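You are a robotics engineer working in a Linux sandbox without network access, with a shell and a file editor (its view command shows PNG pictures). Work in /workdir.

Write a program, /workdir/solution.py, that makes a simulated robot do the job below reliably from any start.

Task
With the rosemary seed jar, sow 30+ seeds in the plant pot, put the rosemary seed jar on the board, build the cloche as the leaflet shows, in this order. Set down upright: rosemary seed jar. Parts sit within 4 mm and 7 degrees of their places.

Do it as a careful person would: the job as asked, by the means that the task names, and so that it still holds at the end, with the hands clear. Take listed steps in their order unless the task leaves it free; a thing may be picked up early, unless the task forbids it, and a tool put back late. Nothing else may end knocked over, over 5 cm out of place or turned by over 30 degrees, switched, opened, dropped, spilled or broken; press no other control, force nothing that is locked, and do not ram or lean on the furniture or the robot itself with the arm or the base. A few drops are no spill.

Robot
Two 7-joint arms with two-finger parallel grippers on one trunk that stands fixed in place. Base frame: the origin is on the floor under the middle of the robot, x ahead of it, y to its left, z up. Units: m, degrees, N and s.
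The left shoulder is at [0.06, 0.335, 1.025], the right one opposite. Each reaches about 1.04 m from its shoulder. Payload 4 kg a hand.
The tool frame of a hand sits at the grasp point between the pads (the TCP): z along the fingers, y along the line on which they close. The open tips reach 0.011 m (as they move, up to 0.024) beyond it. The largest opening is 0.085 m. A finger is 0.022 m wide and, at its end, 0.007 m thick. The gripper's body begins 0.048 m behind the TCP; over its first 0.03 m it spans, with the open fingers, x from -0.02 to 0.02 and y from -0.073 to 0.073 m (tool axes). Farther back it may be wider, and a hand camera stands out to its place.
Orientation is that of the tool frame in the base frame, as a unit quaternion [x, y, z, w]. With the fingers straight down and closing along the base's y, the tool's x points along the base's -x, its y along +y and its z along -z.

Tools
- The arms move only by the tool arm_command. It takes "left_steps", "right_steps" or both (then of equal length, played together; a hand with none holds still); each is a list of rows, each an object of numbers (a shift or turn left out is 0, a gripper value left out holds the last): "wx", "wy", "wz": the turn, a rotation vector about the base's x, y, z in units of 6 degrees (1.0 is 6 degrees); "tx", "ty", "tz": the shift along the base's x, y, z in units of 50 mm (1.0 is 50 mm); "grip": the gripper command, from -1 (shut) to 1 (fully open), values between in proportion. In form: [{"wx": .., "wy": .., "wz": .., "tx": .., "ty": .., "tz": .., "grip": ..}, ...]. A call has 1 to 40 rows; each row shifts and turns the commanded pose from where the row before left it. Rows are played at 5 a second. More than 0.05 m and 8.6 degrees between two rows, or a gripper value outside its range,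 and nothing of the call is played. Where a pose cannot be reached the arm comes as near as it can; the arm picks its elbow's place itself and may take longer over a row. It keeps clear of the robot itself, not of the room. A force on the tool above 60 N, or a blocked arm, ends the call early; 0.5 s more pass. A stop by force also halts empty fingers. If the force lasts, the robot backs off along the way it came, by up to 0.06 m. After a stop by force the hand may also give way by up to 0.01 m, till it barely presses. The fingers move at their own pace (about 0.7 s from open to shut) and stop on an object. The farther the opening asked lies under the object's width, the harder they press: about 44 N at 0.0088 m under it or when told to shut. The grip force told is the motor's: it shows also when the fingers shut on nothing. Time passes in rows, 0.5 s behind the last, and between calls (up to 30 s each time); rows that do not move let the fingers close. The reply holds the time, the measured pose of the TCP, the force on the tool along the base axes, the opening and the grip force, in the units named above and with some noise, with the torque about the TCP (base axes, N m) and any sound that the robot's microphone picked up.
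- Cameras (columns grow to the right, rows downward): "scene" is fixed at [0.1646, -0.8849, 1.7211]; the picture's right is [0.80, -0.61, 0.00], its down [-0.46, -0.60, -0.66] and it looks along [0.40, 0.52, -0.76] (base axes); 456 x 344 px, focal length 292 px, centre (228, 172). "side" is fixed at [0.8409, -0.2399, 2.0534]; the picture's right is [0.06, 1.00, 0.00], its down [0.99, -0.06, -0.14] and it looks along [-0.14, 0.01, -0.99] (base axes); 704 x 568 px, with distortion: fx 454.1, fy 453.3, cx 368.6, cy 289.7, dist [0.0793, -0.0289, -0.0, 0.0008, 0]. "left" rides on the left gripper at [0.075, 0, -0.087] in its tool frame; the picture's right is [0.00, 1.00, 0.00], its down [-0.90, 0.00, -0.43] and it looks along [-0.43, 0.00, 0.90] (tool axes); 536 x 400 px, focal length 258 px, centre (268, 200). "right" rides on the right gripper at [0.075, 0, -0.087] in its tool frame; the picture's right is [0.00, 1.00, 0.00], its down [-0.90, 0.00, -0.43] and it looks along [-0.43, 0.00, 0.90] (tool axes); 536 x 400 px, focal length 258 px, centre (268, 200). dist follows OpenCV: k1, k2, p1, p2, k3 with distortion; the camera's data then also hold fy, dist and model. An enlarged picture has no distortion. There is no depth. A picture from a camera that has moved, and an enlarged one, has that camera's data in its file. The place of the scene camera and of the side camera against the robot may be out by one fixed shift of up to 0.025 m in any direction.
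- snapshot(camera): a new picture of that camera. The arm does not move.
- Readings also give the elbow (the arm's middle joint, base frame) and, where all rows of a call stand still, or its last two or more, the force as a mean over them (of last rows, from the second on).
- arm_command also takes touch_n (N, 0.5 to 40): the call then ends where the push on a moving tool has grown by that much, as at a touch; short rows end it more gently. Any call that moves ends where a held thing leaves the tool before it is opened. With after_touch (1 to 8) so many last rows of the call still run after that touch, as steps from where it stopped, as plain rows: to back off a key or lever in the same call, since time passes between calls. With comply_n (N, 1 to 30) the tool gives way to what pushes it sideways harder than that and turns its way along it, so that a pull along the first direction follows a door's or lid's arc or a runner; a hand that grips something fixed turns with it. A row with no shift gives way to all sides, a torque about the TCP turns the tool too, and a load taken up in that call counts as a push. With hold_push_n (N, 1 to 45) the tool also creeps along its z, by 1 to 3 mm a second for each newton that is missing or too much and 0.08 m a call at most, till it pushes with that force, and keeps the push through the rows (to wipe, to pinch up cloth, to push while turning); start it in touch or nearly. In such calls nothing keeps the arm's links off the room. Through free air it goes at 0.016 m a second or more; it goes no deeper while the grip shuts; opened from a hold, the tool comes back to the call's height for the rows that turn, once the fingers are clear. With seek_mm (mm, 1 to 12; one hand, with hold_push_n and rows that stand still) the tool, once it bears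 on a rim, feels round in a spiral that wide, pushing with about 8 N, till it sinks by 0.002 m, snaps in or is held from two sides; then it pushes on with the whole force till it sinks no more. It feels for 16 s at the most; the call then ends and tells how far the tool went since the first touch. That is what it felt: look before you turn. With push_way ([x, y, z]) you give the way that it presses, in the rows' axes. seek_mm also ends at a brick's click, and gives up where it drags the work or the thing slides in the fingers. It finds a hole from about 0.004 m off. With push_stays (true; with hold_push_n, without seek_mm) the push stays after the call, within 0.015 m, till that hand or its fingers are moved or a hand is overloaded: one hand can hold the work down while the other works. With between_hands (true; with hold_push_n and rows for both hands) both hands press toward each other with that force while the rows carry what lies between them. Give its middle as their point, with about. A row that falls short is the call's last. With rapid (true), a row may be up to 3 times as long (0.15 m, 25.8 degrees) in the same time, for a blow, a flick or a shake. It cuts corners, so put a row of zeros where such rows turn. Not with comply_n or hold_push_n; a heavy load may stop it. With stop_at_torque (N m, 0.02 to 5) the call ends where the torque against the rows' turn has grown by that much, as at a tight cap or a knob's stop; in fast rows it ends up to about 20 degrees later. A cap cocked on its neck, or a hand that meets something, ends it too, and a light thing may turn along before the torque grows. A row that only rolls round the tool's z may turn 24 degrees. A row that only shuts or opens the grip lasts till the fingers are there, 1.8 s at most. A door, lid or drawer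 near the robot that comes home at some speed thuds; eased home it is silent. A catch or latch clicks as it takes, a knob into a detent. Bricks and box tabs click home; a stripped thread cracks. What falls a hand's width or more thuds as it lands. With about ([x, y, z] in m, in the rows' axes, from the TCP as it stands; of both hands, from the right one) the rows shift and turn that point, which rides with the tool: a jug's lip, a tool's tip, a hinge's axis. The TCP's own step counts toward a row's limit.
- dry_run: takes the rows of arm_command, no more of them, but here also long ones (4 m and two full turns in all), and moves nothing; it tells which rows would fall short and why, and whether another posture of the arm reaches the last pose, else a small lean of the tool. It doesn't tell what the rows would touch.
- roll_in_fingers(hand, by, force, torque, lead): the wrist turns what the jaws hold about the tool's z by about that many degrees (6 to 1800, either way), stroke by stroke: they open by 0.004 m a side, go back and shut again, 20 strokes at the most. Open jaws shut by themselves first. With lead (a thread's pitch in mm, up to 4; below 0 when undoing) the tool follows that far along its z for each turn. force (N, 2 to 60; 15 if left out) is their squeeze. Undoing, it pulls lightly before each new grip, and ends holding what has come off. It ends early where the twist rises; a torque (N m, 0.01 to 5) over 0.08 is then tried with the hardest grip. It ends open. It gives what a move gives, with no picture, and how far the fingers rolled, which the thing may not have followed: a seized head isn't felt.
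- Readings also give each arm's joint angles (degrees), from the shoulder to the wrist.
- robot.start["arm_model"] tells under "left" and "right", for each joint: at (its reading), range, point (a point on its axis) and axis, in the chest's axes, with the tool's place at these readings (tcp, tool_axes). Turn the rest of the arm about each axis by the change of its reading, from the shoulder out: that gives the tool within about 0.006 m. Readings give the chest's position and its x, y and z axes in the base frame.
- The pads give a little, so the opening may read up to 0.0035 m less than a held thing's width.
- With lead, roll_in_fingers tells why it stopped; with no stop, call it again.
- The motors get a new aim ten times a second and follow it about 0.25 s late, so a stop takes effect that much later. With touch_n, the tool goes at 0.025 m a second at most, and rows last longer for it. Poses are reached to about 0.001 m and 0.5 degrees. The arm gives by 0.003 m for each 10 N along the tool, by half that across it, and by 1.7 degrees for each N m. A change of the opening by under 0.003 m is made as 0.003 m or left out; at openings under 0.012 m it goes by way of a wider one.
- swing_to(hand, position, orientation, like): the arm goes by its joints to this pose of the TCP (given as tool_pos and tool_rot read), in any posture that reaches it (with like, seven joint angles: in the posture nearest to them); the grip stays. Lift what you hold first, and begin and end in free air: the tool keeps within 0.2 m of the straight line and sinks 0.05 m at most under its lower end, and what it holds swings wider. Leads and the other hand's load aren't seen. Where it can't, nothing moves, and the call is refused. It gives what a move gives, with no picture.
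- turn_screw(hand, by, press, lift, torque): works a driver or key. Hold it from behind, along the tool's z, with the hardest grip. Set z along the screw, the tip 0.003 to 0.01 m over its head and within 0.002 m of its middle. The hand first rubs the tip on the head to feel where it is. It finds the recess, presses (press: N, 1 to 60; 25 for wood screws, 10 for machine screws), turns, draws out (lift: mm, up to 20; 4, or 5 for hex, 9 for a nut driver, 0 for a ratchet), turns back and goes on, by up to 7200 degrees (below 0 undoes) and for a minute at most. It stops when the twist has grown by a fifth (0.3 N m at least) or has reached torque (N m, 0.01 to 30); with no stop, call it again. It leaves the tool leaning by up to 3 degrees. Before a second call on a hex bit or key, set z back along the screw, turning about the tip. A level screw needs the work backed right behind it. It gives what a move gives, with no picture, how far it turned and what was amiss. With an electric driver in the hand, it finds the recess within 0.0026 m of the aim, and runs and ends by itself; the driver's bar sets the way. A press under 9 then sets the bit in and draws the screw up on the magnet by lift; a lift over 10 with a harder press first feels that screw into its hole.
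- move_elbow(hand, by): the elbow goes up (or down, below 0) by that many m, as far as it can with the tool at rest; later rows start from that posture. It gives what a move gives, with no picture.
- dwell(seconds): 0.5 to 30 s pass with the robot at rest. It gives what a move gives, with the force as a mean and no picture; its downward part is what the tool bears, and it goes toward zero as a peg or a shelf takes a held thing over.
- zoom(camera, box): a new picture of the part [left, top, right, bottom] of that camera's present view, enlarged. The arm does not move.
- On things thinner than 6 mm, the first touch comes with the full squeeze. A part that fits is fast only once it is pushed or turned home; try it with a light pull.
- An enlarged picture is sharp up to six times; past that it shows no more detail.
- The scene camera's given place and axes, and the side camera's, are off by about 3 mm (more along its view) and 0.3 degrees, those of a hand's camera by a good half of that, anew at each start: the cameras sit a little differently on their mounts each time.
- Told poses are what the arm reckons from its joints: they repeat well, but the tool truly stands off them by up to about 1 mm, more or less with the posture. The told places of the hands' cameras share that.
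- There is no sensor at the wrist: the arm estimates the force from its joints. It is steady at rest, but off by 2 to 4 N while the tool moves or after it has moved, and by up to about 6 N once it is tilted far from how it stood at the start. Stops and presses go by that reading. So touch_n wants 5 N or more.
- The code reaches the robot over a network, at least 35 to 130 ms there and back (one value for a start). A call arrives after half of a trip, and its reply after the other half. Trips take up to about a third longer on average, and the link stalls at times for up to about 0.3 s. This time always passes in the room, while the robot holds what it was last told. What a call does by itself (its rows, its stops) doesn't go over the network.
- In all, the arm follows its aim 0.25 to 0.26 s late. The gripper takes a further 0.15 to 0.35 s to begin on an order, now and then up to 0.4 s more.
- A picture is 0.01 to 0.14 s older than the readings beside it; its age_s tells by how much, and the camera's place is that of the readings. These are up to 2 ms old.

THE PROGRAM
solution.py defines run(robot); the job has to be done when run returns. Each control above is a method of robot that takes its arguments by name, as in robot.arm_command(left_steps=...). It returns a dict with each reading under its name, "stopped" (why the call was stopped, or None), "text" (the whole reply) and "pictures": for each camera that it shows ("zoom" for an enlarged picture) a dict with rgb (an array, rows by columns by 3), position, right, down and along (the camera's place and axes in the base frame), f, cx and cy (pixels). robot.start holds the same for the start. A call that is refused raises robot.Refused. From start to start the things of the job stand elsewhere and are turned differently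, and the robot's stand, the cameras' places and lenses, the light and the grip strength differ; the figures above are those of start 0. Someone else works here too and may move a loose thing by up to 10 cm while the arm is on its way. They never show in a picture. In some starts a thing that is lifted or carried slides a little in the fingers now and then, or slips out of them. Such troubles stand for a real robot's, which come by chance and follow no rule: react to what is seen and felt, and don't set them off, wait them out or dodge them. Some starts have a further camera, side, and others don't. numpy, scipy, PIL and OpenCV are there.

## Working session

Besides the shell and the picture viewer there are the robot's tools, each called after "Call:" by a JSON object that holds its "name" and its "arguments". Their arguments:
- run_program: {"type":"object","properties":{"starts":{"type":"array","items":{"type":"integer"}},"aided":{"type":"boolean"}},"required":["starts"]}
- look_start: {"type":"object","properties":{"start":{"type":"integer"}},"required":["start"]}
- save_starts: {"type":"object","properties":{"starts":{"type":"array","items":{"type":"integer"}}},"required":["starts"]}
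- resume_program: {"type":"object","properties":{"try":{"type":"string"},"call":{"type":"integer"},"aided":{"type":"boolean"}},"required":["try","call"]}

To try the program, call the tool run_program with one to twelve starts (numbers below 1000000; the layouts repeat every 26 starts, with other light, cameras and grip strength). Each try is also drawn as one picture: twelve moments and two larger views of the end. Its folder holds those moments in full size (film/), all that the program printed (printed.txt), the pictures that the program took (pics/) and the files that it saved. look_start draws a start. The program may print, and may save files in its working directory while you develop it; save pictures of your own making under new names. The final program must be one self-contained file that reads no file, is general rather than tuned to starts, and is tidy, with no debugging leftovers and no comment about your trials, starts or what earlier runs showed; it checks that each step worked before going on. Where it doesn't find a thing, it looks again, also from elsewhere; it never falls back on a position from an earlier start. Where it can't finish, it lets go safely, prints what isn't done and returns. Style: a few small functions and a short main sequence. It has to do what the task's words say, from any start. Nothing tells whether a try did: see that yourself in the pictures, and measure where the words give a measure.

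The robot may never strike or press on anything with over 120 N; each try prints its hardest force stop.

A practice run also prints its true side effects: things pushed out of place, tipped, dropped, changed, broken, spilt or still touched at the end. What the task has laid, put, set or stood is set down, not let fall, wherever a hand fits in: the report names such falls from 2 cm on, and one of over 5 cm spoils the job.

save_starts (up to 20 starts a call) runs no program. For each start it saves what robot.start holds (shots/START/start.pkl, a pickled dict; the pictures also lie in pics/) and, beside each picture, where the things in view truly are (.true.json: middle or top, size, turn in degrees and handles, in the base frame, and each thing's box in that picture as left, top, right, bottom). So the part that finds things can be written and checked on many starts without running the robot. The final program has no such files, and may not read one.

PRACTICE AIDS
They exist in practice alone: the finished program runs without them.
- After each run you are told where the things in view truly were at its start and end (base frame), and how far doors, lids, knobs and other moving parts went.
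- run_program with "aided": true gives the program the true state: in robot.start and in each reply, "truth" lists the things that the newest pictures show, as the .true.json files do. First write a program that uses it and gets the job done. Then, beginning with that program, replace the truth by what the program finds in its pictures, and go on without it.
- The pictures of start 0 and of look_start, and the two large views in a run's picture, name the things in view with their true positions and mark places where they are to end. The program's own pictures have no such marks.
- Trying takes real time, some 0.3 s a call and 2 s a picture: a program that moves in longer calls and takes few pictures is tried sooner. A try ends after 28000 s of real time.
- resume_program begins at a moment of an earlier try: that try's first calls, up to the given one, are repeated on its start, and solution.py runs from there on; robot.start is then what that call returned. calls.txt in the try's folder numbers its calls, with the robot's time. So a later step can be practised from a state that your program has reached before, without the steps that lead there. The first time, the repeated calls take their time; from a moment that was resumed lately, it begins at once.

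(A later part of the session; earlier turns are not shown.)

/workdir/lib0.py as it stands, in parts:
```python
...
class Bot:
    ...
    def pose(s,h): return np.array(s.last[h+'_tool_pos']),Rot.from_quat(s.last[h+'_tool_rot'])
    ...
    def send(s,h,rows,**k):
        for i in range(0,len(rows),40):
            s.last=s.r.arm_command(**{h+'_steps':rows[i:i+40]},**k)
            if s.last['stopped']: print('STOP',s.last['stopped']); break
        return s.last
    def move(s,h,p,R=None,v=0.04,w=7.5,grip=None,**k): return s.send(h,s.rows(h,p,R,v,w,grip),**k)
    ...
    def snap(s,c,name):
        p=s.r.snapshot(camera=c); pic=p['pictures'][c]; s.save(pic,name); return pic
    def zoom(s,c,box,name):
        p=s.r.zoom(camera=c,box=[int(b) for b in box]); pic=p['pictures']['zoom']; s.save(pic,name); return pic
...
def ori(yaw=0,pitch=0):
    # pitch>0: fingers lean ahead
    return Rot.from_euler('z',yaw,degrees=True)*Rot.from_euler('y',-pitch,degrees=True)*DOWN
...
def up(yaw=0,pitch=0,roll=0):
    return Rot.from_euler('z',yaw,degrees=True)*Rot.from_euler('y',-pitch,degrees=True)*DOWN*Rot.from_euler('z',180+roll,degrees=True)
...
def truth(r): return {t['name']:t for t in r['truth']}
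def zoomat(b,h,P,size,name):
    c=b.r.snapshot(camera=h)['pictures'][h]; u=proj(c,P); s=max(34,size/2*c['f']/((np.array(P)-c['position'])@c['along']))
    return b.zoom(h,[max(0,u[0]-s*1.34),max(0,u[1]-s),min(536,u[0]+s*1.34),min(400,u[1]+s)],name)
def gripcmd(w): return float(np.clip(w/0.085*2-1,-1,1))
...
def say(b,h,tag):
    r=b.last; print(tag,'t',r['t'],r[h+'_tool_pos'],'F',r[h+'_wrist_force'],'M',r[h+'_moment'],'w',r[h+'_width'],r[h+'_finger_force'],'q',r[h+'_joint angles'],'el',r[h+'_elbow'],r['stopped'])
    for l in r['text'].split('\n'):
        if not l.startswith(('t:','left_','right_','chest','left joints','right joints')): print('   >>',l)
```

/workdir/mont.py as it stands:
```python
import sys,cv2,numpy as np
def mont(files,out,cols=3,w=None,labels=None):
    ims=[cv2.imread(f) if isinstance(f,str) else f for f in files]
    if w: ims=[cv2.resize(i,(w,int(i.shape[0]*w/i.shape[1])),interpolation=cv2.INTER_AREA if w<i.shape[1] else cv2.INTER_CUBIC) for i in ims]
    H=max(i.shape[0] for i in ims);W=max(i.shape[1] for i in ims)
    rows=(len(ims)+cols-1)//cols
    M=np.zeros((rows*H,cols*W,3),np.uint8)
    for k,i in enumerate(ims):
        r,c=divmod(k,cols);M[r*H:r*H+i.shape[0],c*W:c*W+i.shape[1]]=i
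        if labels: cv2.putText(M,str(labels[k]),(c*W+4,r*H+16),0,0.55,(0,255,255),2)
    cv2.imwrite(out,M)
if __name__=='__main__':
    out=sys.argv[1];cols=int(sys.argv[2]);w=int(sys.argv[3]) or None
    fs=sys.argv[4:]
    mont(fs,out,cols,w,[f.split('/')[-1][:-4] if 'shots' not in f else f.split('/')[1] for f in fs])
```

```bash
cd /workdir; D=runs/005_start1; head -n -1 $D/printed.txt | cut -c1-900 | grep -v '^dw'; python3 mont.py w/a.png 4 450 $(for n in at lift over l70 r70 r95 r105 r110 r115 r120 r130 r140 l105 l130 after rafter; do echo $D/$n.png; done)
```

```text
pre t 11.1 [0.646, 0.3251, 0.9891] F [2.0, 0.7, -1.3] M [0.1, -0.29, 0.16] w 0.0851 0.1 q [-1.1, 38.5, 36.5, 113.9, -103.9, 79.2, 140.7] el [0.325, 0.3419, 1.3518] None
grip t 16.3 [0.6948, 0.2831, 0.8417] F [1.6, 0.8, -0.2] M [0.17, -0.25, -0.01] w 0.0384 18.6 q [-0.2, 59.1, 27.1, 108.4, -120.6, 79.3, 153.6] el [0.423, 0.337, 1.238] None
lift t 18.7 [0.6948, 0.2827, 1.0022] F [2.9, 1.6, -1.5] M [-0.12, -0.17, -0.06] w 0.0384 18.9 q [3.6, 38.6, 32.8, 107.6, -107.3, 71.5, 134.6] el [0.3248, 0.32, 1.351] None
{'stopped': None, 'text': 'every row is in reach', 'every row is in reach': '', 'truth': [{'name': 'rosemary seed jar', 'centre': [0.695, 0.283, 1.003], 'size': [0.04, 0.04, 0.086], 'yaw': -87.0, 'tilt': 0, 'foot_top_z': [0.96, 1.046]}, {'name': 'plant pot', 'centre': [0.911, 0.024, 0.846], 'size': [0.101, 0.101, 0.085], 'yaw': 121.0, 'tilt': 0, 'foot_top_z': [0.803, 0.888]}, {'name': 'board', 'top': [0.668, -0.042, 0.808], 'size': [0.55, 0.19], 'yaw': -89.0}, {'name': 'cloche dish', 'centre': [0.668, -0.042, 0.826], 'size': [0.168, 0.168, 0.037], 'yaw': -89.0, 'tilt': 0, 'foot_top_z': [0.808, 0.845]}, {'name': 'plant stake', 'centre': [0.621, 0.19, 0.869], 'size': [0.003, 0.018, 0.115], 'yaw': -89.0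, 'tilt': 2, 'foot_top_z': [0.812, 0.927]}, {'name': 'stem thermometer', 'centre': [0.714, 0.196, 0.869], 'size': [0.014, 0.014, 0.115], 'yaw': -89.0, 'tilt': 4, 'foot_top_z': [0.811, 0.927]}
{'stopped': None, 'text': 'every row is in reach', 'every row is in reach': '', 'truth': [{'name': 'rosemary seed jar', 'centre': [0.695, 0.283, 1.003], 'size': [0.04, 0.04, 0.086], 'yaw': -87.0, 'tilt': 0, 'foot_top_z': [0.96, 1.046]}, {'name': 'plant pot', 'centre': [0.911, 0.024, 0.846], 'size': [0.101, 0.101, 0.085], 'yaw': 121.0, 'tilt': 0, 'foot_top_z': [0.803, 0.888]}, {'name': 'board', 'top': [0.668, -0.042, 0.808], 'size': [0.55, 0.19], 'yaw': -89.0}, {'name': 'cloche dish', 'centre': [0.668, -0.042, 0.826], 'size': [0.168, 0.168, 0.037], 'yaw': -89.0, 'tilt': 0, 'foot_top_z': [0.808, 0.845]}, {'name': 'plant stake', 'centre': [0.621, 0.19, 0.869], 'size': [0.003, 0.018, 0.115], 'yaw': -89.0, 'tilt': 2, 'foot_top_z': [0.812, 0.927]}, {'name': 'stem thermometer', 'centre': [0.714, 0.196, 0.869], 'size': [0.014, 0.014, 0.115], 'yaw': -89.0, 'tilt': 4, 'foot_top_z': [0.811, 0.927]}
{'stopped': None, 'text': 'left hand would fall short: row 2 (row 2: joint 7 at its end (1 is at the shoulder); short by 0.275 m and 0.0 degrees; no clear posture reaches the last pose from here)', 'left hand would fall short': 'row 2 (row 2: joint 7 at its end (1 is at the shoulder); short by 0.275 m and 0.0 degrees; no clear posture reaches the last pose from here)', 'truth': [{'name': 'rosemary seed jar', 'centre': [0.695, 0.283, 1.003], 'size': [0.04, 0.04, 0.086], 'yaw': -87.0, 'tilt': 0, 'foot_top_z': [0.96, 1.046]}, {'name': 'plant pot', 'centre': [0.911, 0.024, 0.846], 'size': [0.101, 0.101, 0.085], 'yaw': 121.0, 'tilt': 0, 'foot_top_z': [0.803, 0.888]}, {'name': 'board', 'top': [0.668, -0.042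, 0.808], 'size': [0.55, 0.19], 'yaw': -89.0}, {'name': 'cloche dish', 'centre': [0.668, -0.042, 0.826], 'size': [0.168, 0.168, 0.037], 'yaw': -89.0, 'tilt': 0, 'foot_top_z': [0.808, 0.845]}
over t 21.6 [0.9102, 0.0243, 0.9531] F [1.7, 0.9, -1.8] M [-0.1, -0.17, 0.0] w 0.0384 18.7 q [32.6, 60.0, 28.1, 66.9, -141.7, 17.7, 121.2] el [0.372, 0.1379, 1.2319] None
watch t 26.8 [0.7609, -0.0813, 0.9885] F [-3.5, -1.2, -1.1] M [0.59, -0.25, -0.42] w 0.0851 0.1 q [167.9, -43.4, 149.3, 99.4, 35.9, -20.7, -4.7] el [0.344, -0.373, 1.3332] None
tilt40 t 28.6 [0.9209, 0.0501, 0.9548] F [2.1, -0.5, -1.4] M [0.13, -0.53, 0.12] w 0.0384 19.3 q [49.0, 72.9, 61.9, 67.4, -153.8, 14.5, 138.2] el [0.331, 0.031, 1.143] None
tilt70 t 30.4 [0.9261, 0.0627, 0.9575] F [3.2, 1.1, -0.6] M [0.3, -0.32, -0.11] w 0.0384 18.9 q [54.8, 91.1, 88.8, 67.1, -154.5, 13.1, 136.5] el [0.3121, -0.0069, 1.0111] None
tilt85 t 33.5 [0.926, 0.0657, 0.9592] F [3.7, -0.3, -1.2] M [0.09, -0.46, 0.25] w 0.0384 18.9 q [54.9, 99.7, 100.0, 66.7, -153.0, 11.4, 134.8] el [0.3089, -0.0011, 0.948] None
tilt95 t 36.3 [0.9258, 0.0652, 0.9574] F [3.7, -0.8, -0.7] M [0.23, -0.44, 0.29] w 0.0384 18.4 q [54.0, 105.6, 107.1, 65.6, -153.0, 8.4, 135.7] el [0.3081, 0.0109, 0.905] None
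tilt100 t 38.8 [0.9266, 0.0647, 0.9554] F [4.1, 1.3, 0.5] M [0.24, -0.34, -0.01] w 0.0384 18.5 q [53.4, 107.9, 110.0, 65.0, -152.5, 7.4, 136.2] el [0.309, 0.018, 0.8898] None
tilt105 t 41.4 [0.9249, 0.0637, 0.9529] F [4.1, 1.3, -1.0] M [0.16, -0.56, -0.08] w 0.0384 18.8 q [52.3, 111.7, 115.0, 64.9, -153.0, 6.7, 136.2] el [0.309, 0.031, 0.8637] None
tilt110 t 44.0 [0.9252, 0.0628, 0.9528] F [3.8, 0.7, 0.3] M [0.26, -0.35, 0.1] w 0.0384 19.7 q [51.6, 113.3, 117.4, 64.3, -152.4, 5.5, 136.6] el [0.3097, 0.038, 0.8529] None
tilt115 t 46.6 [0.9243, 0.0621, 0.9515] F [3.0, 0.8, -0.3] M [0.14, -0.48, -0.02] w 0.0384 18.8 q [50.4, 115.7, 121.0, 63.9, -151.4, 4.6, 137.1] el [0.312, 0.0491, 0.8371] None
tilt120 t 49.1 [0.9243, 0.0595, 0.9501] F [3.6, -0.6, -0.9] M [0.2, -0.71, 0.35] w 0.0384 19.6 q [49.6, 117.2, 123.0, 62.7, -150.0, 2.1, 137.7] el [0.3131, 0.057, 0.827] None
tilt125 t 52.0 [0.9235, 0.0585, 0.9526] F [4.1, 1.3, -0.5] M [0.38, -0.38, 0.08] w 0.0384 18.8 q [47.7, 119.6, 127.8, 62.5, -149.5, 1.5, 137.6] el [0.3161, 0.0719, 0.812] None
tilt130 t 54.5 [0.9224, 0.0556, 0.9575] F [3.6, 0.2, -1.9] M [0.11, -0.69, 0.08] w 0.0384 19.1 q [46.7, 120.8, 130.9, 62.6, -147.9, 1.5, 138.2] el [0.318, 0.0801, 0.8048] None
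tilt140 t 57.3 [0.9207, 0.0499, 0.9612] F [3.7, 1.6, -0.8] M [0.1, -0.67, 0.04] w 0.0384 18.9 q [43.7, 123.5, 137.4, 61.7, -145.0, -0.4, 139.0] el [0.3228, 0.1011, 0.7891] None
```

View /workdir/w/a.png

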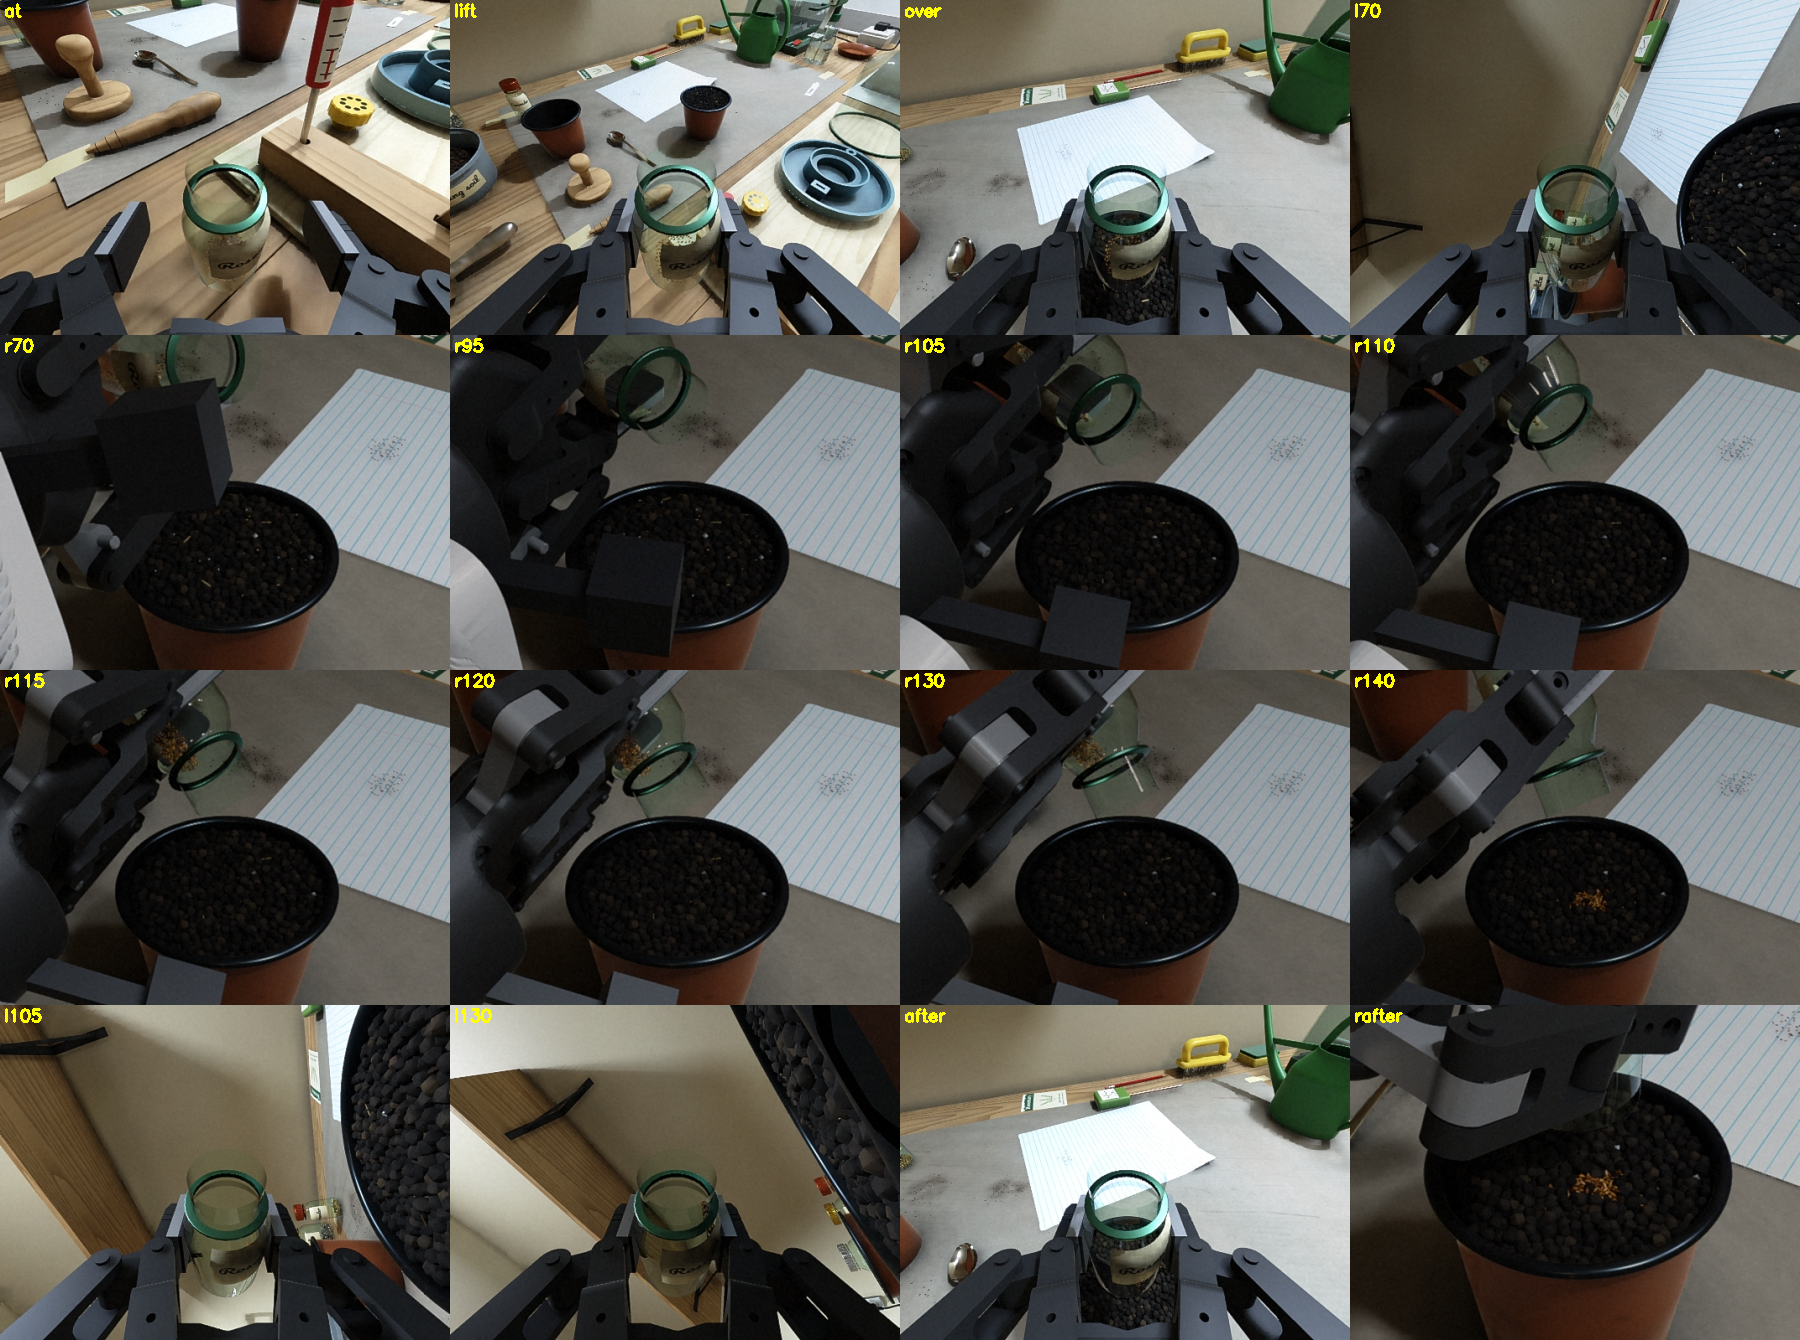

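```bash
cd /workdir; cat >> lib0.py <<'E'
class Kin:
    def __init__(s,start,h):
        m=start['arm_model'][h]; A=np.array(start['chest axes']).T; c=np.array(start['chest position'])
        s.at=np.radians(m['at']); s.lim=np.radians(m['range'])
        s.pt=np.array(m['point'])@A.T+c; s.ax=np.array(m['axis'])@A.T; s.ax/=np.linalg.norm(s.ax,axis=1)[:,None]
        s.tcp=A@np.array(m['tcp'])+c; s.R0=Rot.from_matrix(A@np.array(m['tool_axes']).T).as_matrix()
    def fk(s,q):
        M=Rot.from_rotvec(s.ax*(q-s.at)[:,None]).as_matrix()
        R=np.eye(3);t=np.zeros(3);P=[];X=[]
        for i in range(7):
            P.append(R@s.pt[i]+t);X.append(R@s.ax[i])
            R=R@M[i]; t=P[-1]-R@s.pt[i]
        P=np.array(P);X=np.array(X);p=R@s.tcp+t
        return p,R@s.R0,P,np.vstack([np.cross(X,p-P).T,X.T])
    def ik(s,q,p,R,n=30,lam=0.02,null=None):
        q=q.copy(); Rm=R.as_matrix()
        for _ in range(n):
            pp,RR,P,J=s.fk(q); e=np.r_[p-pp,Rot.from_matrix(Rm@RR.T).as_rotvec()]
            Ji=J.T@np.linalg.inv(J@J.T+lam**2*np.eye(6)); dq=Ji@e
            if null is not None: dq+=(np.eye(7)-Ji@J)@null(q,P)
            q=np.clip(q+dq*min(1,0.3/(abs(dq).max()+1e-12)),s.lim[:,0],s.lim[:,1])
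        return q,np.linalg.norm(e[:3])+0.2*np.linalg.norm(e[3:])
E
cat lib0.py > solution.py; cat >> solution.py <<'E'
def run(robot):
    b=Bot(robot); K=Kin(robot.start,'left'); log=[]
    def rec(tag):
        log.append((tag,{k:v for k,v in b.last.items() if k not in('pictures','truth')})); say(b,'left',tag)
    def swing(p,R,like):
        q,e=K.ik(np.radians(like),np.array(p),R); print('want',np.round(np.degrees(q),1),round(e,4))
        try: b.last=robot.swing_to(hand='left',position=list(map(float,p)),orientation=R.as_quat().tolist(),like=np.degrees(q).tolist())
        except robot.Refused as ex: print('refused',ex)
        rec('swing')
    b.move('right',[0.3,-0.5,1.2],ori(0,20))
    rec('start')
    for p,R in (([0.5,0.3,1.2],ori(0,35)),([0.65,0.28,1.1],ori(0,35)),([0.65,0.1,1.1],ori(0,35)),([0.65,-0.1,1.1],ori(0,35)),([0.65,0.28,1.1],ori(0,35)),([0.5,0.3,1.25],ori(0,35))):
        b.move('left',p,R); rec('rows')
    b.send('left',[{}]*15); rec('still')
    swing([0.62,0.3,1.25],up(-20,65),[0,10,0,125,0,-60,0])
    for p,R in (([0.7,0.2,1.15],up(-30,68)),([0.8,0.1,1.15],up(-20,68)),([0.9,0.0,1.15],up(-20,68))):
        b.move('left',p,R); rec('rows')
    R0=up(-20,68); ax=Rot.from_euler('z',-20,degrees=True).apply([1,0,0])
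    for t in (30,60,90,120,150,120,60,0,-30,-60,-90,-120,-150,-90,0):
        b.move('left',[0.9,0,1.15],Rot.from_rotvec(ax*np.radians(t))*R0); rec(f'roll{t}')
    for t in (30,60,90,120,130,140,150,0):
        swing([0.9,0,1.15],Rot.from_rotvec(ax*np.radians(t))*R0,b.last['left_joint angles'])
    b.last=robot.move_elbow(hand='left',by=0.1); rec('elbow')
    b.last=robot.move_elbow(hand='left',by=-0.1); rec('elbow')
    b.move('left',[0.62,0.3,1.25],up(-20,65)); rec('rows')
    swing([0.5,0.3,1.25],ori(0,35),[0,10,-30,90,0,60,150])
    pickle.dump(log,open('log.pkl','wb'))
E
```

```text
(no output)
```

Call:
{"name": "run_program", "arguments": {"starts": [1]}}

```text
start 1: the program ran to its end; ended at 105 s after 39 calls; force stops 0; side effects: none; picture: runs/006_start1/film.png
truly, at the start (base frame, m): rosemary seed jar middle [0.695, 0.283, 0.843], turned -87.0 degrees; plant pot middle [0.911, 0.024, 0.846], turned 121.0 degrees; board top [0.668, -0.042, 0.808], turned -89.0 degrees; cloche dish middle [0.668, -0.042, 0.826], turned -89.0 degrees; plant stake middle [0.621, 0.19, 0.869], turned -89.0 degrees; stem thermometer middle [0.714, 0.196, 0.869], turned -89.0 degrees; clear dome middle [0.67, -0.237, 0.901], turned -89.0 degrees; vent plug middle [0.717, 0.108, 0.82], turned -89.0 degrees; stake holder middle [0.666, 0.193, 0.823], turned -89.0 degrees
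truly, at the end (base frame, m): rosemary seed jar middle [0.695, 0.283, 0.843], turned -87.0 degrees; plant pot middle [0.911, 0.024, 0.846], turned 121.0 degrees; board top [0.668, -0.042, 0.808], turned -89.0 degrees; cloche dish middle [0.668, -0.042, 0.826], turned -89.0 degrees; plant stake middle [0.621, 0.19, 0.869], turned -89.0 degrees; stem thermometer middle [0.714, 0.196, 0.869], turned -89.0 degrees; clear dome middle [0.67, -0.237, 0.901], turned -89.0 degrees; vent plug middle [0.717, 0.108, 0.82], turned -89.0 degrees
truly, parts that move: label drawer slides from 0 (shut) to 300 (open) mm: 0 at the start, 0 to 0 on the way, 0 at the end
1.1499] F [2.9, -0.1, 0.0] M [0.25, -0.28, 0.11] w 0.0851 0.1 q [22.4, 48.5, -12.3, 52.4, 75.5, 24.5, -40.0] el [0.3518, 0.2149, 1.305] None
want [ 32.1  50.5   2.2  55.   93.8  29.1 -40.6] 0.0
swing t 73.5 [0.9, 0.0004, 1.1496] F [2.5, 0.4, -0.8] M [-0.01, -0.53, 0.3] w 0.0851 0.0 q [32.0, 50.4, 1.8, 55.2, 94.1, 29.2, -40.4] el [0.338, 0.163, 1.293] None
want [ 38.3  54.3  13.3  58.9 113.5  35.1 -40.7] 0.0
swing t 75.4 [0.8998, -0.0001, 1.1496] F [3.6, 1.1, -0.1] M [0.41, -0.29, 0.0] w 0.0851 0.0 q [38.1, 54.3, 12.7, 58.9, 113.7, 35.6, -40.5] el [0.333, 0.1231, 1.269] None
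want [ 41.1  58.7  22.4  63.  131.9  42.3 -38.2] 0.0
swing t 77.1 [0.9004, 0.0002, 1.1498] F [4.1, 0.8, 0.0] M [0.18, -0.61, 0.13] w 0.0851 0.0 q [40.8, 58.7, 21.6, 62.8, 131.7, 42.7, -37.5] el [0.337, 0.098, 1.2409] None
want [ 41.2  60.1  24.7  64.2 137.7  45.1 -36.3] 0.0
swing t 78.2 [0.8998, -0.0003, 1.1494] F [4.5, 1.4, 0.4] M [0.23, -0.55, -0.05] w 0.0851 0.1 q [41.3, 60.2, 24.6, 64.1, 137.3, 45.2, -35.9] el [0.3389, 0.0929, 1.2319] None
want [ 41.4  61.5  27.8  65.3 143.1  47.5 -34.5] 0.0
swing t 79.3 [0.9001, 0.0001, 1.1501] F [3.8, 0.7, 0.3] M [0.18, -0.58, 0.14] w 0.0851 0.0 q [41.4, 61.5, 27.7, 65.2, 142.7, 47.5, -34.0] el [0.3419, 0.0892, 1.223] None
want [ 41.4  62.8  30.9  66.2 148.4  49.9 -32.4] 0.0
swing t 80.4 [0.8996, -0.0, 1.1498] F [4.9, 1.9, 1.0] M [0.43, -0.56, -0.03] w 0.0851 0.0 q [41.5, 62.8, 30.9, 66.3, 148.0, 49.9, -31.9] el [0.3461, 0.086, 1.214] None
want [ 11.8  49.1 -26.5  51.6  57.5  19.2 -40.8] 0.0
swing t 85.8 [0.8998, -0.0, 1.1498] F [3.0, 0.5, -1.1] M [0.06, -0.3, 0.0] w 0.0851 0.1 q [11.4, 49.3, -28.0, 51.6, 59.5, 19.9, -41.7] el [0.3719, 0.273, 1.302] None
elbow t 87.1 [0.8997, 0.0001, 1.1495] F [3.7, 0.7, 0.2] M [0.11, -0.2, 0.05] w 0.0851 0.0 q [14.3, 48.0, -19.8, 51.8, 47.8, 17.2, -35.5] el [0.3629, 0.2588, 1.308] None
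   >> left hand out of reach, approached as far as the arm can: row 1
elbow t 90.3 [0.9005, 0.0009, 1.1494] F [0.9, 0.8, 0.1] M [0.23, -0.39, -0.03] w 0.0851 0.0 q [0.1, 64.9, -81.5, 50.7, 108.9, 44.0, -47.1] el [0.4391, 0.34, 1.209] None
rows t 93.2 [0.6195, 0.299, 1.2502] F [4.0, -0.4, -1.0] M [0.32, -0.2, 0.31] w 0.0851 0.1 q [-67.3, 51.4, -120.5, 101.4, 82.1, 50.4, -40.8] el [0.1721, 0.6361, 1.2919] None
want [-11.9  -5.9 -15.3  84.6   0.7  66.2 175. ] 0.0038
swing t 104.8 [0.4996, 0.2998, 1.2498] F [2.0, -0.1, -0.2] M [0.22, -0.11, 0.13] w 0.0851 0.0 q [-9.5, -5.9, -13.2, 84.7, 0.9, 66.2, 176.1] el [0.015, 0.328, 1.4429] None
```

```bash
cd /workdir; cat runs/006_start1/printed.txt | sed 's/ F \[.*\] w 0.0851 0.1//' | cut -c1-220
```

```text
start t 3.4 [0.4123, 0.2035, 1.1274] F [0.3, -0.7, 1.1] M [0.2, -0.18, 0.09] w 0.0851 0.0 q [-13.8, 11.8, -42.3, 81.5, 7.9, 89.8, 152.1] el [0.1381, 0.3559, 1.4378] None
rows t 5.3 [0.5001, 0.2998, 1.1994] F [1.5, -0.4, -1.1] M [0.21, -0.28, 0.17] w 0.0851 0.0 q [-8.1, -6.5, -12.0, 94.3, 1.0, 57.3, 175.7] el [0.0111, 0.329, 1.443] None
rows t 7.6 [0.6491, 0.2802, 1.1018] F [2.2, 1.3, -1.0] M [0.08, 0.02, -0.17] w 0.0851 0.0 q [-3.4, 15.7, -13.4, 88.8, 12.6, 41.5, 164.7] el [0.1722, 0.342, 1.43] None
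rows t 9.4 [0.6502, 0.0994, 1.0992] F [1.1, -0.4, -1.9] M [0.26, -0.11, 0.23] w 0.0851 0.2 q [21.8, 23.5, -11.4, 77.8, 28.5, 51.2, 136.3] el [0.2169, 0.2731, 1.411] None
rows t 11.7 [0.6512, -0.0988, 1.0993] F [-0.3, -0.1, -0.5] M [0.07, -0.2, 0.17] w 0.0851 0.0 q [42.9, 42.8, -8.3, 44.2, 32.8, 71.0, 127.3] el [0.2719, 0.1398, 1.334] None
rows t 15.3 [0.6504, 0.2785, 1.1006] q [-5.2, 16.2, -16.2, 88.3, 14.4, 42.0, 163.3] el [0.1752, 0.3461, 1.4292] None
rows t 17.1 [0.4987, 0.3008, 1.2505] F [1.8, -0.5, -1.1] M [0.29, -0.01, 0.12] w 0.0851 0.0 q [-4.4, -6.2, -8.7, 85.0, 1.7, 66.1, 175.3] el [0.014, 0.332, 1.4432] None
still t 20.8 [0.4994, 0.3006, 1.2498] q [-4.4, -6.0, -8.7, 84.8, 1.9, 66.2, 175.2] el [0.015, 0.332, 1.4431] None
want [  -2.1   -0.9   10.4  102.7  118.   -33.4 -107.2] 0.0
swing t 35.8 [0.6208, 0.3001, 1.2498] q [-3.9, -0.7, 8.9, 102.7, 116.9, -33.6, -105.9] el [0.0559, 0.3349, 1.4461] None
rows t 38.1 [0.6993, 0.2008, 1.151] F [4.5, 1.1, -0.3] M [0.19, 0.11, -0.32] w 0.0851 0.0 q [-0.5, 16.7, 2.3, 103.8, 81.7, -30.7, -67.7] el [0.181, 0.3359, 1.428] None
rows t 39.6 [0.7985, 0.0987, 1.1482] q [17.9, 28.5, 3.4, 85.9, 65.6, -5.7, -65.1] el [0.2531, 0.2731, 1.3941] None
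rows t 41.2 [0.9016, 0.0016, 1.1507] F [3.0, 1.8, -1.0] M [-0.13, -0.24, -0.15] w 0.0851 0.0 q [10.6, 49.8, -30.1, 51.2, 62.3, 20.8, -43.1] el [0.3751, 0.2771, 1.299] None
roll30 t 42.7 [0.8996, -0.0004, 1.1511] F [3.4, 0.9, -0.5] M [0.22, -0.24, 0.12] w 0.0851 0.0 q [21.2, 48.8, -15.7, 51.9, 76.8, 26.0, -39.1] el [0.356, 0.2212, 1.303] None
roll60 t 44.1 [0.8998, -0.0004, 1.1491] q [29.9, 50.5, -2.9, 55.5, 98.5, 30.9, -42.0] el [0.3439, 0.1728, 1.2921] None
roll90 t 45.9 [0.8998, -0.0007, 1.1495] F [3.2, 1.3, 0.3] M [0.35, -0.43, -0.04] w 0.0851 0.0 q [36.0, 54.3, 7.6, 58.6, 116.2, 38.0, -38.8] el [0.3399, 0.1329, 1.2699] None
roll120 t 47.5 [0.9007, 0.0005, 1.1501] q [38.7, 58.0, 16.7, 62.6, 132.9, 44.1, -34.7] el [0.3429, 0.111, 1.2461] None
roll150 t 49.1 [0.8993, 0.0, 1.1499] F [4.0, -1.2, -0.6] M [0.19, -0.87, 0.43] w 0.0851 0.0 q [39.3, 61.9, 26.2, 66.5, 150.2, 51.4, -29.8] el [0.352, 0.0991, 1.2212] None
roll120 t 50.7 [0.9005, 0.0011, 1.15] q [38.3, 58.1, 16.3, 63.1, 134.6, 44.9, -35.8] el [0.3441, 0.1119, 1.2461] None
roll60 t 53.7 [0.8993, -0.0002, 1.1499] F [2.8, 0.6, -0.6] M [0.13, -0.34, 0.03] w 0.0851 0.0 q [30.1, 50.6, -3.2, 54.6, 96.0, 31.7, -39.1] el [0.344, 0.172, 1.2919] None
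roll0 t 56.3 [0.9002, -0.0012, 1.1501] F [1.5, -0.1, -0.3] M [0.05, -0.23, 0.18] w 0.0851 0.0 q [11.4, 49.4, -28.3, 51.5, 60.4, 20.0, -42.4] el [0.373, 0.2729, 1.301] None
roll-30 t 57.9 [0.9004, 0.0001, 1.1502] F [2.8, 0.2, -0.8] M [0.03, -0.27, 0.06] w 0.0851 0.0 q [0.7, 53.3, -43.4, 53.0, 46.2, 13.1, -45.1] el [0.3949, 0.3332, 1.28] None
roll-60 t 59.4 [0.8997, 0.0004, 1.1503] q [-7.9, 60.6, -58.8, 56.5, 35.6, 4.7, -48.5] el [0.419, 0.3881, 1.236] None
roll-90 t 61.1 [0.9005, 0.0003, 1.1494] q [-12.9, 72.7, -76.6, 59.4, 29.6, -2.7, -51.4] el [0.447, 0.429, 1.1559] None
roll-120 t 62.7 [0.8998, -0.0001, 1.1498] F [4.3, 1.2, -0.2] M [0.12, -0.54, -0.05] w 0.0851 0.0 q [-12.9, 85.0, -91.1, 63.1, 31.5, -13.3, -62.4] el [0.466, 0.435, 1.0679] None
roll-150 t 64.2 [0.8994, -0.0005, 1.1495] F [5.2, 0.9, -1.2] M [0.29, -0.8, -0.16] w 0.0851 0.2 q [-7.8, 97.6, -107.4, 65.4, 33.5, -23.7, -71.0] el [0.4717, 0.4, 0.9749] None
roll-90 t 66.7 [0.9012, 0.0009, 1.15] F [2.9, 0.7, -0.6] M [0.17, -0.48, -0.06] w 0.0851 0.0 q [-12.7, 72.0, -75.3, 59.6, 31.0, -3.5, -54.0] el [0.4459, 0.4277, 1.1608] None
roll0 t 70.0 [0.8996, -0.0011, 1.1507] q [10.7, 49.6, -29.8, 51.0, 59.3, 20.6, -40.3] el [0.3738, 0.2771, 1.3] None
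want [ 22.5  48.5 -12.4  52.3  75.6  24.7 -40.3] 0.0
swing t 71.7 [0.9001, -0.0001, 1.1499] q [22.4, 48.5, -12.3, 52.4, 75.5, 24.5, -40.0] el [0.3518, 0.2149, 1.305] None
want [ 32.1  50.5   2.2  55.   93.8  29.1 -40.6] 0.0
swing t 73.5 [0.9, 0.0004, 1.1496] F [2.5, 0.4, -0.8] M [-0.01, -0.53, 0.3] w 0.0851 0.0 q [32.0, 50.4, 1.8, 55.2, 94.1, 29.2, -40.4] el [0.338, 0.163, 1.293] None
want [ 38.3  54.3  13.3  58.9 113.5  35.1 -40.7] 0.0
swing t 75.4 [0.8998, -0.0001, 1.1496] F [3.6, 1.1, -0.1] M [0.41, -0.29, 0.0] w 0.0851 0.0 q [38.1, 54.3, 12.7, 58.9, 113.7, 35.6, -40.5] el [0.333, 0.1231, 1.269] None
want [ 41.1  58.7  22.4  63.  131.9  42.3 -38.2] 0.0
swing t 77.1 [0.9004, 0.0002, 1.1498] F [4.1, 0.8, 0.0] M [0.18, -0.61, 0.13] w 0.0851 0.0 q [40.8, 58.7, 21.6, 62.8, 131.7, 42.7, -37.5] el [0.337, 0.098, 1.2409] None
want [ 41.2  60.1  24.7  64.2 137.7  45.1 -36.3] 0.0
swing t 78.2 [0.8998, -0.0003, 1.1494] q [41.3, 60.2, 24.6, 64.1, 137.3, 45.2, -35.9] el [0.3389, 0.0929, 1.2319] None
want [ 41.4  61.5  27.8  65.3 143.1  47.5 -34.5] 0.0
swing t 79.3 [0.9001, 0.0001, 1.1501] F [3.8, 0.7, 0.3] M [0.18, -0.58, 0.14] w 0.0851 0.0 q [41.4, 61.5, 27.7, 65.2, 142.7, 47.5, -34.0] el [0.3419, 0.0892, 1.223] None
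want [ 41.4  62.8  30.9  66.2 148.4  49.9 -32.4] 0.0
swing t 80.4 [0.8996, -0.0, 1.1498] F [4.9, 1.9, 1.0] M [0.43, -0.56, -0.03] w 0.0851 0.0 q [41.5, 62.8, 30.9, 66.3, 148.0, 49.9, -31.9] el [0.3461, 0.086, 1.214] None
want [ 11.8  49.1 -26.5  51.6  57.5  19.2 -40.8] 0.0
swing t 85.8 [0.8998, -0.0, 1.1498] q [11.4, 49.3, -28.0, 51.6, 59.5, 19.9, -41.7] el [0.3719, 0.273, 1.302] None
elbow t 87.1 [0.8997, 0.0001, 1.1495] F [3.7, 0.7, 0.2] M [0.11, -0.2, 0.05] w 0.0851 0.0 q [14.3, 48.0, -19.8, 51.8, 47.8, 17.2, -35.5] el [0.3629, 0.2588, 1.308] None
   >> left hand out of reach, approached as far as the arm can: row 1
elbow t 90.3 [0.9005, 0.0009, 1.1494] F [0.9, 0.8, 0.1] M [0.23, -0.39, -0.03] w 0.0851 0.0 q [0.1, 64.9, -81.5, 50.7, 108.9, 44.0, -47.1] el [0.4391, 0.34, 1.209] None
rows t 93.2 [0.6195, 0.299, 1.2502] q [-67.3, 51.4, -120.5, 101.4, 82.1, 50.4, -40.8] el [0.1721, 0.6361, 1.2919] None
want [-11.9  -5.9 -15.3  84.6   0.7  66.2 175. ] 0.0038
swing t 104.8 [0.4996, 0.2998, 1.2498] F [2.0, -0.1, -0.2] M [0.22, -0.11, 0.13] w 0.0851 0.0 q [-9.5, -5.9, -13.2, 84.7, 0.9, 66.2, 176.1] el [0.015, 0.328, 1.4429] None
```

```bash
cd /workdir; cat >> lib0.py <<'E'
def swing(b,K,h,p,R,like):
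    q,e=K.ik(np.radians(like),np.array(p),R)
    b.last=b.r.swing_to(hand=h,position=list(map(float,p)),orientation=R.as_quat().tolist(),like=np.degrees(q).tolist())
def tr(b,*names):
    T=truth(b.last)
    for n in names:
        if n in T: print('      T',n,T[n]['centre'],'yaw',T[n]['yaw'],'tilt',T[n]['tilt'],T[n]['foot_top_z'])
E
cat lib0.py > solution.py; cat >> solution.py <<'E'
def run(robot):
    b=Bot(robot); K=Kin(robot.start,'left'); T=truth(robot.start)
    C=lambda n:np.array(T[n]['centre'])
    b.move('right',[0.3,-0.5,1.2],ori(0,20))
    b.move('left',[0.55,0.2,1.2],ori(0,20))
    swing(b,K,'left',[0.7,0.1,1.15],up(-10,65),[20,20,0,110,0,-50,0]); say(b,'left','swing')
    P=C('plant pot'); D=C('cloche dish'); N='plant pot'
    R=up(-10,66); f=Rot.from_euler('z',-10,degrees=True).apply([1,0,0]); h=0.035; s=0.008
    g=np.array([P[0],P[1],0.803+h])-s*f; z=R.apply([0,0,1])
    b.move('left',g-0.08*z+[0,0,0.05],R); say(b,'left','pre')
    b.move('left',g-0.07*f+[0,0,0.015],R,v=0.02); b.snap('left','p0')
    b.move('left',g-0.03*f,R,v=0.01); b.snap('left','p1'); tr(b,N)
    b.move('left',g,R,v=0.005); say(b,'left','at'); b.snap('left','p2'); b.last=robot.snapshot(camera='left'); tr(b,N)
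    for w in(0.080,0.076,0.072):
        b.send('left',[{'grip':gripcmd(w)},{},{},{}]); say(b,'left','grip'); tr(b,N)
    b.move('left',g+[0,0,0.01],R,v=0.004); say(b,'left','lift'); b.last=robot.snapshot(camera='left'); tr(b,N)
    b.move('left',g+[0,0,0.08],R,v=0.015); say(b,'left','lift'); b.snap('left','p3'); b.last=robot.snapshot(camera='left'); tr(b,N)
    b.zoom('scene',[150,70,290,175],'s3')
    R=up(0,66); g2=np.array([D[0]-s,D[1],0.835+h])
    b.move('left',g2+[0,0,0.05],R,v=0.015); say(b,'left','over'); b.snap('left','p4'); b.last=robot.snapshot(camera='left'); tr(b,N)
    b.move('left',g2+[0,0,0.015],R,v=0.01)
    b.move('left',g2-[0,0,0.005],R,v=0.003,touch_n=6); say(b,'left','down'); b.last=robot.snapshot(camera='left'); tr(b,N,'cloche dish')
    b.zoom('scene',[130,90,270,195],'s4')
    b.send('left',[{'grip':1},{},{}]); 
    p=b.pose('left')[0]
    b.move('left',p+[-0.07,0,0.003],R,v=0.008); b.snap('left','p5');  b.last=robot.snapshot(camera='left'); tr(b,N,'cloche dish')
    b.move('left',p+[-0.1,0.05,0.3],R)
    swing(b,K,'left',[0.55,0.2,1.15],ori(0,35),[0,10,-30,90,0,60,150]); say(b,'left','swing')
    for N,u in(('plant stake',-0.0585),('stem thermometer',0.0585)):
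        S=C(N); R=ori(0.7,35); z=R.apply([0,0,1])
        top=np.array([S[0]-(0.002 if u<0 else 0),S[1]+(0 if u<0 else 0.003),0.927]); g=top-[0,0,0.004]-0.015*z
        b.move('left',g-0.08*z,R,grip=gripcmd(0.035)); say(b,'left','pre'); zoomat(b,'left',S+[0,0,0.01],0.13,N[-5:]+'0')
        b.move('left',g,R,v=0.015); b.snap('left',N[-5:]+'1')
        b.send('left',[{'grip':-1 if u<0 else gripcmd(0.008)}]); say(b,'left','grip');
        b.move('left',g+[0,0,0.06],R,v=0.01); say(b,'left','lift'); b.snap('left',N[-5:]+'2'); zoomat(b,'left',S+[0,0,0.03],0.1,N[-5:]+'3');  b.last=robot.snapshot(camera='left'); tr(b,N)
        S2=np.array(truth(b.last)[N]['centre']); 
        hole=np.array([D[0]+u*0.012,D[1]-u,0.839]); d=hole-(S2-[0,0,0.0575])
        p=b.pose('left')[0]
        b.move('left',p+[0,0,0.06],R); b.move('left',p+[d[0],d[1],0.06],R); b.move('left',p+d+[0,0,0.004],R,v=0.015); say(b,'left','hover')
        zoomat(b,'left',hole,0.04,N[-5:]+'4'); b.last=robot.snapshot(camera='left'); tr(b,N)
        b.move('left',p+d-[0,0,0.03],R,v=0.003,touch_n=6); say(b,'left','down'); zoomat(b,'left',hole,0.04,N[-5:]+'5'); b.last=robot.snapshot(camera='left'); tr(b,N,'plant pot','cloche dish')
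        b.send('left',[{'grip':gripcmd(0.022)}]); p=b.pose('left')[0]
        b.move('left',p-0.05*z+[0,0,0.04],R,v=0.01); b.snap('left',N[-5:]+'6'); b.last=robot.snapshot(camera='left'); tr(b,N,'plant pot','cloche dish')
E
```

```text
(no output)
```

Call:
{"name": "run_program", "arguments": {"starts": [1], "aided": true}}

```text
start 1: the program crashed; ended at 27 s after 16 calls; force stops 0; side effects: pot broken; pot is still touched; picture: runs/007_start1/film.png
truly, at the start (base frame, m): rosemary seed jar middle [0.695, 0.283, 0.843], turned -87.0 degrees; plant pot middle [0.911, 0.024, 0.846], turned 121.0 degrees; board top [0.668, -0.042, 0.808], turned -89.0 degrees; cloche dish middle [0.668, -0.042, 0.826], turned -89.0 degrees; plant stake middle [0.621, 0.19, 0.869], turned -89.0 degrees; stem thermometer middle [0.714, 0.196, 0.869], turned -89.0 degrees; clear dome middle [0.67, -0.237, 0.901], turned -89.0 degrees; vent plug middle [0.717, 0.108, 0.82], turned -89.0 degrees; stake holder middle [0.666, 0.193, 0.823], turned -89.0 degrees
truly, at the end (base frame, m): rosemary seed jar middle [0.695, 0.283, 0.843], turned -87.0 degrees; plant pot middle [0.915, 0.023, 0.846], turned 120.0 degrees; board top [0.668, -0.042, 0.808], turned -89.0 degrees; cloche dish middle [0.668, -0.042, 0.826], turned -89.0 degrees; plant stake middle [0.621, 0.19, 0.869], turned -89.0 degrees; stem thermometer middle [0.714, 0.196, 0.869], turned -89.0 degrees; clear dome middle [0.67, -0.237, 0.901], turned -89.0 degrees; vent plug middle [0.717, 0.108, 0.82], turned -89.0 degrees; teaspoon middle [0.96, 0.175, 0.81], turned 7.0 degrees; wooden dibber middle [0.835, 0.251, 0.813], turned 82.0 degrees; cloche board middle [0.668, -0.042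, 0.804], turned -89.0 degrees; lined paper middle [1.142, -0.03, 0.804]; label drawer middle [0.721, -0.05, 0.689], slid to 0.0 (shut 0.0, open 0.3); soil tamper middle [0.925, 0.28, 0.839], turned -90.0 degrees; empty pot middle [1.05, 0.27, 0.846], turned -66.0 degrees; stake holder middle [0.666, 0.193, 0.823], turned -89.0 degrees
truly, parts that move: label drawer slides from 0 (shut) to 300 (open) mm: 0 at the start, 0 to 0 on the way, 0 at the end
64.9, -33.4, -19.8, 17.4] el [0.407, 0.1459, 1.1769] None
      T plant pot [0.911, 0.023, 0.846] yaw 121.0 tilt 0 [0.803, 0.888]
STOP stopped in row 4 (left hand): the held thing left the tool; the commanded pose is now the measured one
grip t 23.0 [0.9032, 0.0249, 0.838] F [1.9, 1.6, -0.4] M [0.12, -0.26, 0.13] w 0.0792 7.9 q [28.2, 68.5, 8.4, 65.1, -32.1, -20.0, 17.1] el [0.4079, 0.1499, 1.1781] stopped in row 4 (left hand): the held thing left the tool; the commanded pose is now the measured one
   >> stopped in row 4 (left hand): the held thing left the tool; the commanded pose is now the measured one
      T plant pot [0.912, 0.023, 0.846] yaw 121.0 tilt 0 [0.803, 0.888]
STOP stopped in row 4 (left hand): the held thing left the tool; the commanded pose is now the measured one
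grip t 24.7 [0.903, 0.0249, 0.837] F [3.4, 0.1, -0.8] M [0.15, -0.14, 0.13] w 0.0825 0.0 q [28.3, 68.5, 8.7, 65.0, -32.4, -19.7, 17.3] el [0.4071, 0.1491, 1.1779] stopped in row 4 (left hand): the held thing left the tool; the commanded pose is now the measured one
   >> stopped in row 4 (left hand): the held thing left the tool; the commanded pose is now the measured one
      T plant pot [0.913, 0.023, 0.846] yaw 120.0 tilt 0 [0.803, 0.888]
lift t 26.6 [0.903, 0.0256, 0.8497] F [2.9, -1.2, -0.3] M [0.17, -0.16, 0.18] w 0.0724 1.9 q [28.1, 67.2, 8.5, 65.7, -32.1, -19.4, 17.2] el [0.4048, 0.152, 1.1871] None
      T plant pot [0.915, 0.023, 0.846] yaw 120.0 tilt 0 [0.803, 0.888]
Traceback (most recent call last):
  File "solution.py", line 108, in run
    b.move('left',g+[0,0,0.08],R,v=0.015); say(b,'left','lift'); b.snap('left','p3'); b.last=robot.snapshot(camera='left'); tr(b,N)
    ~~~~~~^^^^^^^^^^^^^^^^^^^^^^^^^^^^^^^
  File "solution.py", line 22, in move
    def move(s,h,p,R=None,v=0.04,w=7.5,grip=None,**k): return s.send(h,s.rows(h,p,R,v,w,grip),**k)
                                                                       ~~~~~~^^^^^^^^^^^^^^^^
  File "solution.py", line 11, in rows
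    p0,R0=s.pose(h); R=R0 if R is None else R
          ~~~~~~^^^
  File "solution.py", line 8, in pose
    def pose(s,h): return np.array(s.last[h+'_tool_pos']),Rot.from_quat(s.last[h+'_tool_rot'])
                                   ~~~~~~^^^^^^^^^^^^^^^
KeyError: 'left_tool_pos'
```

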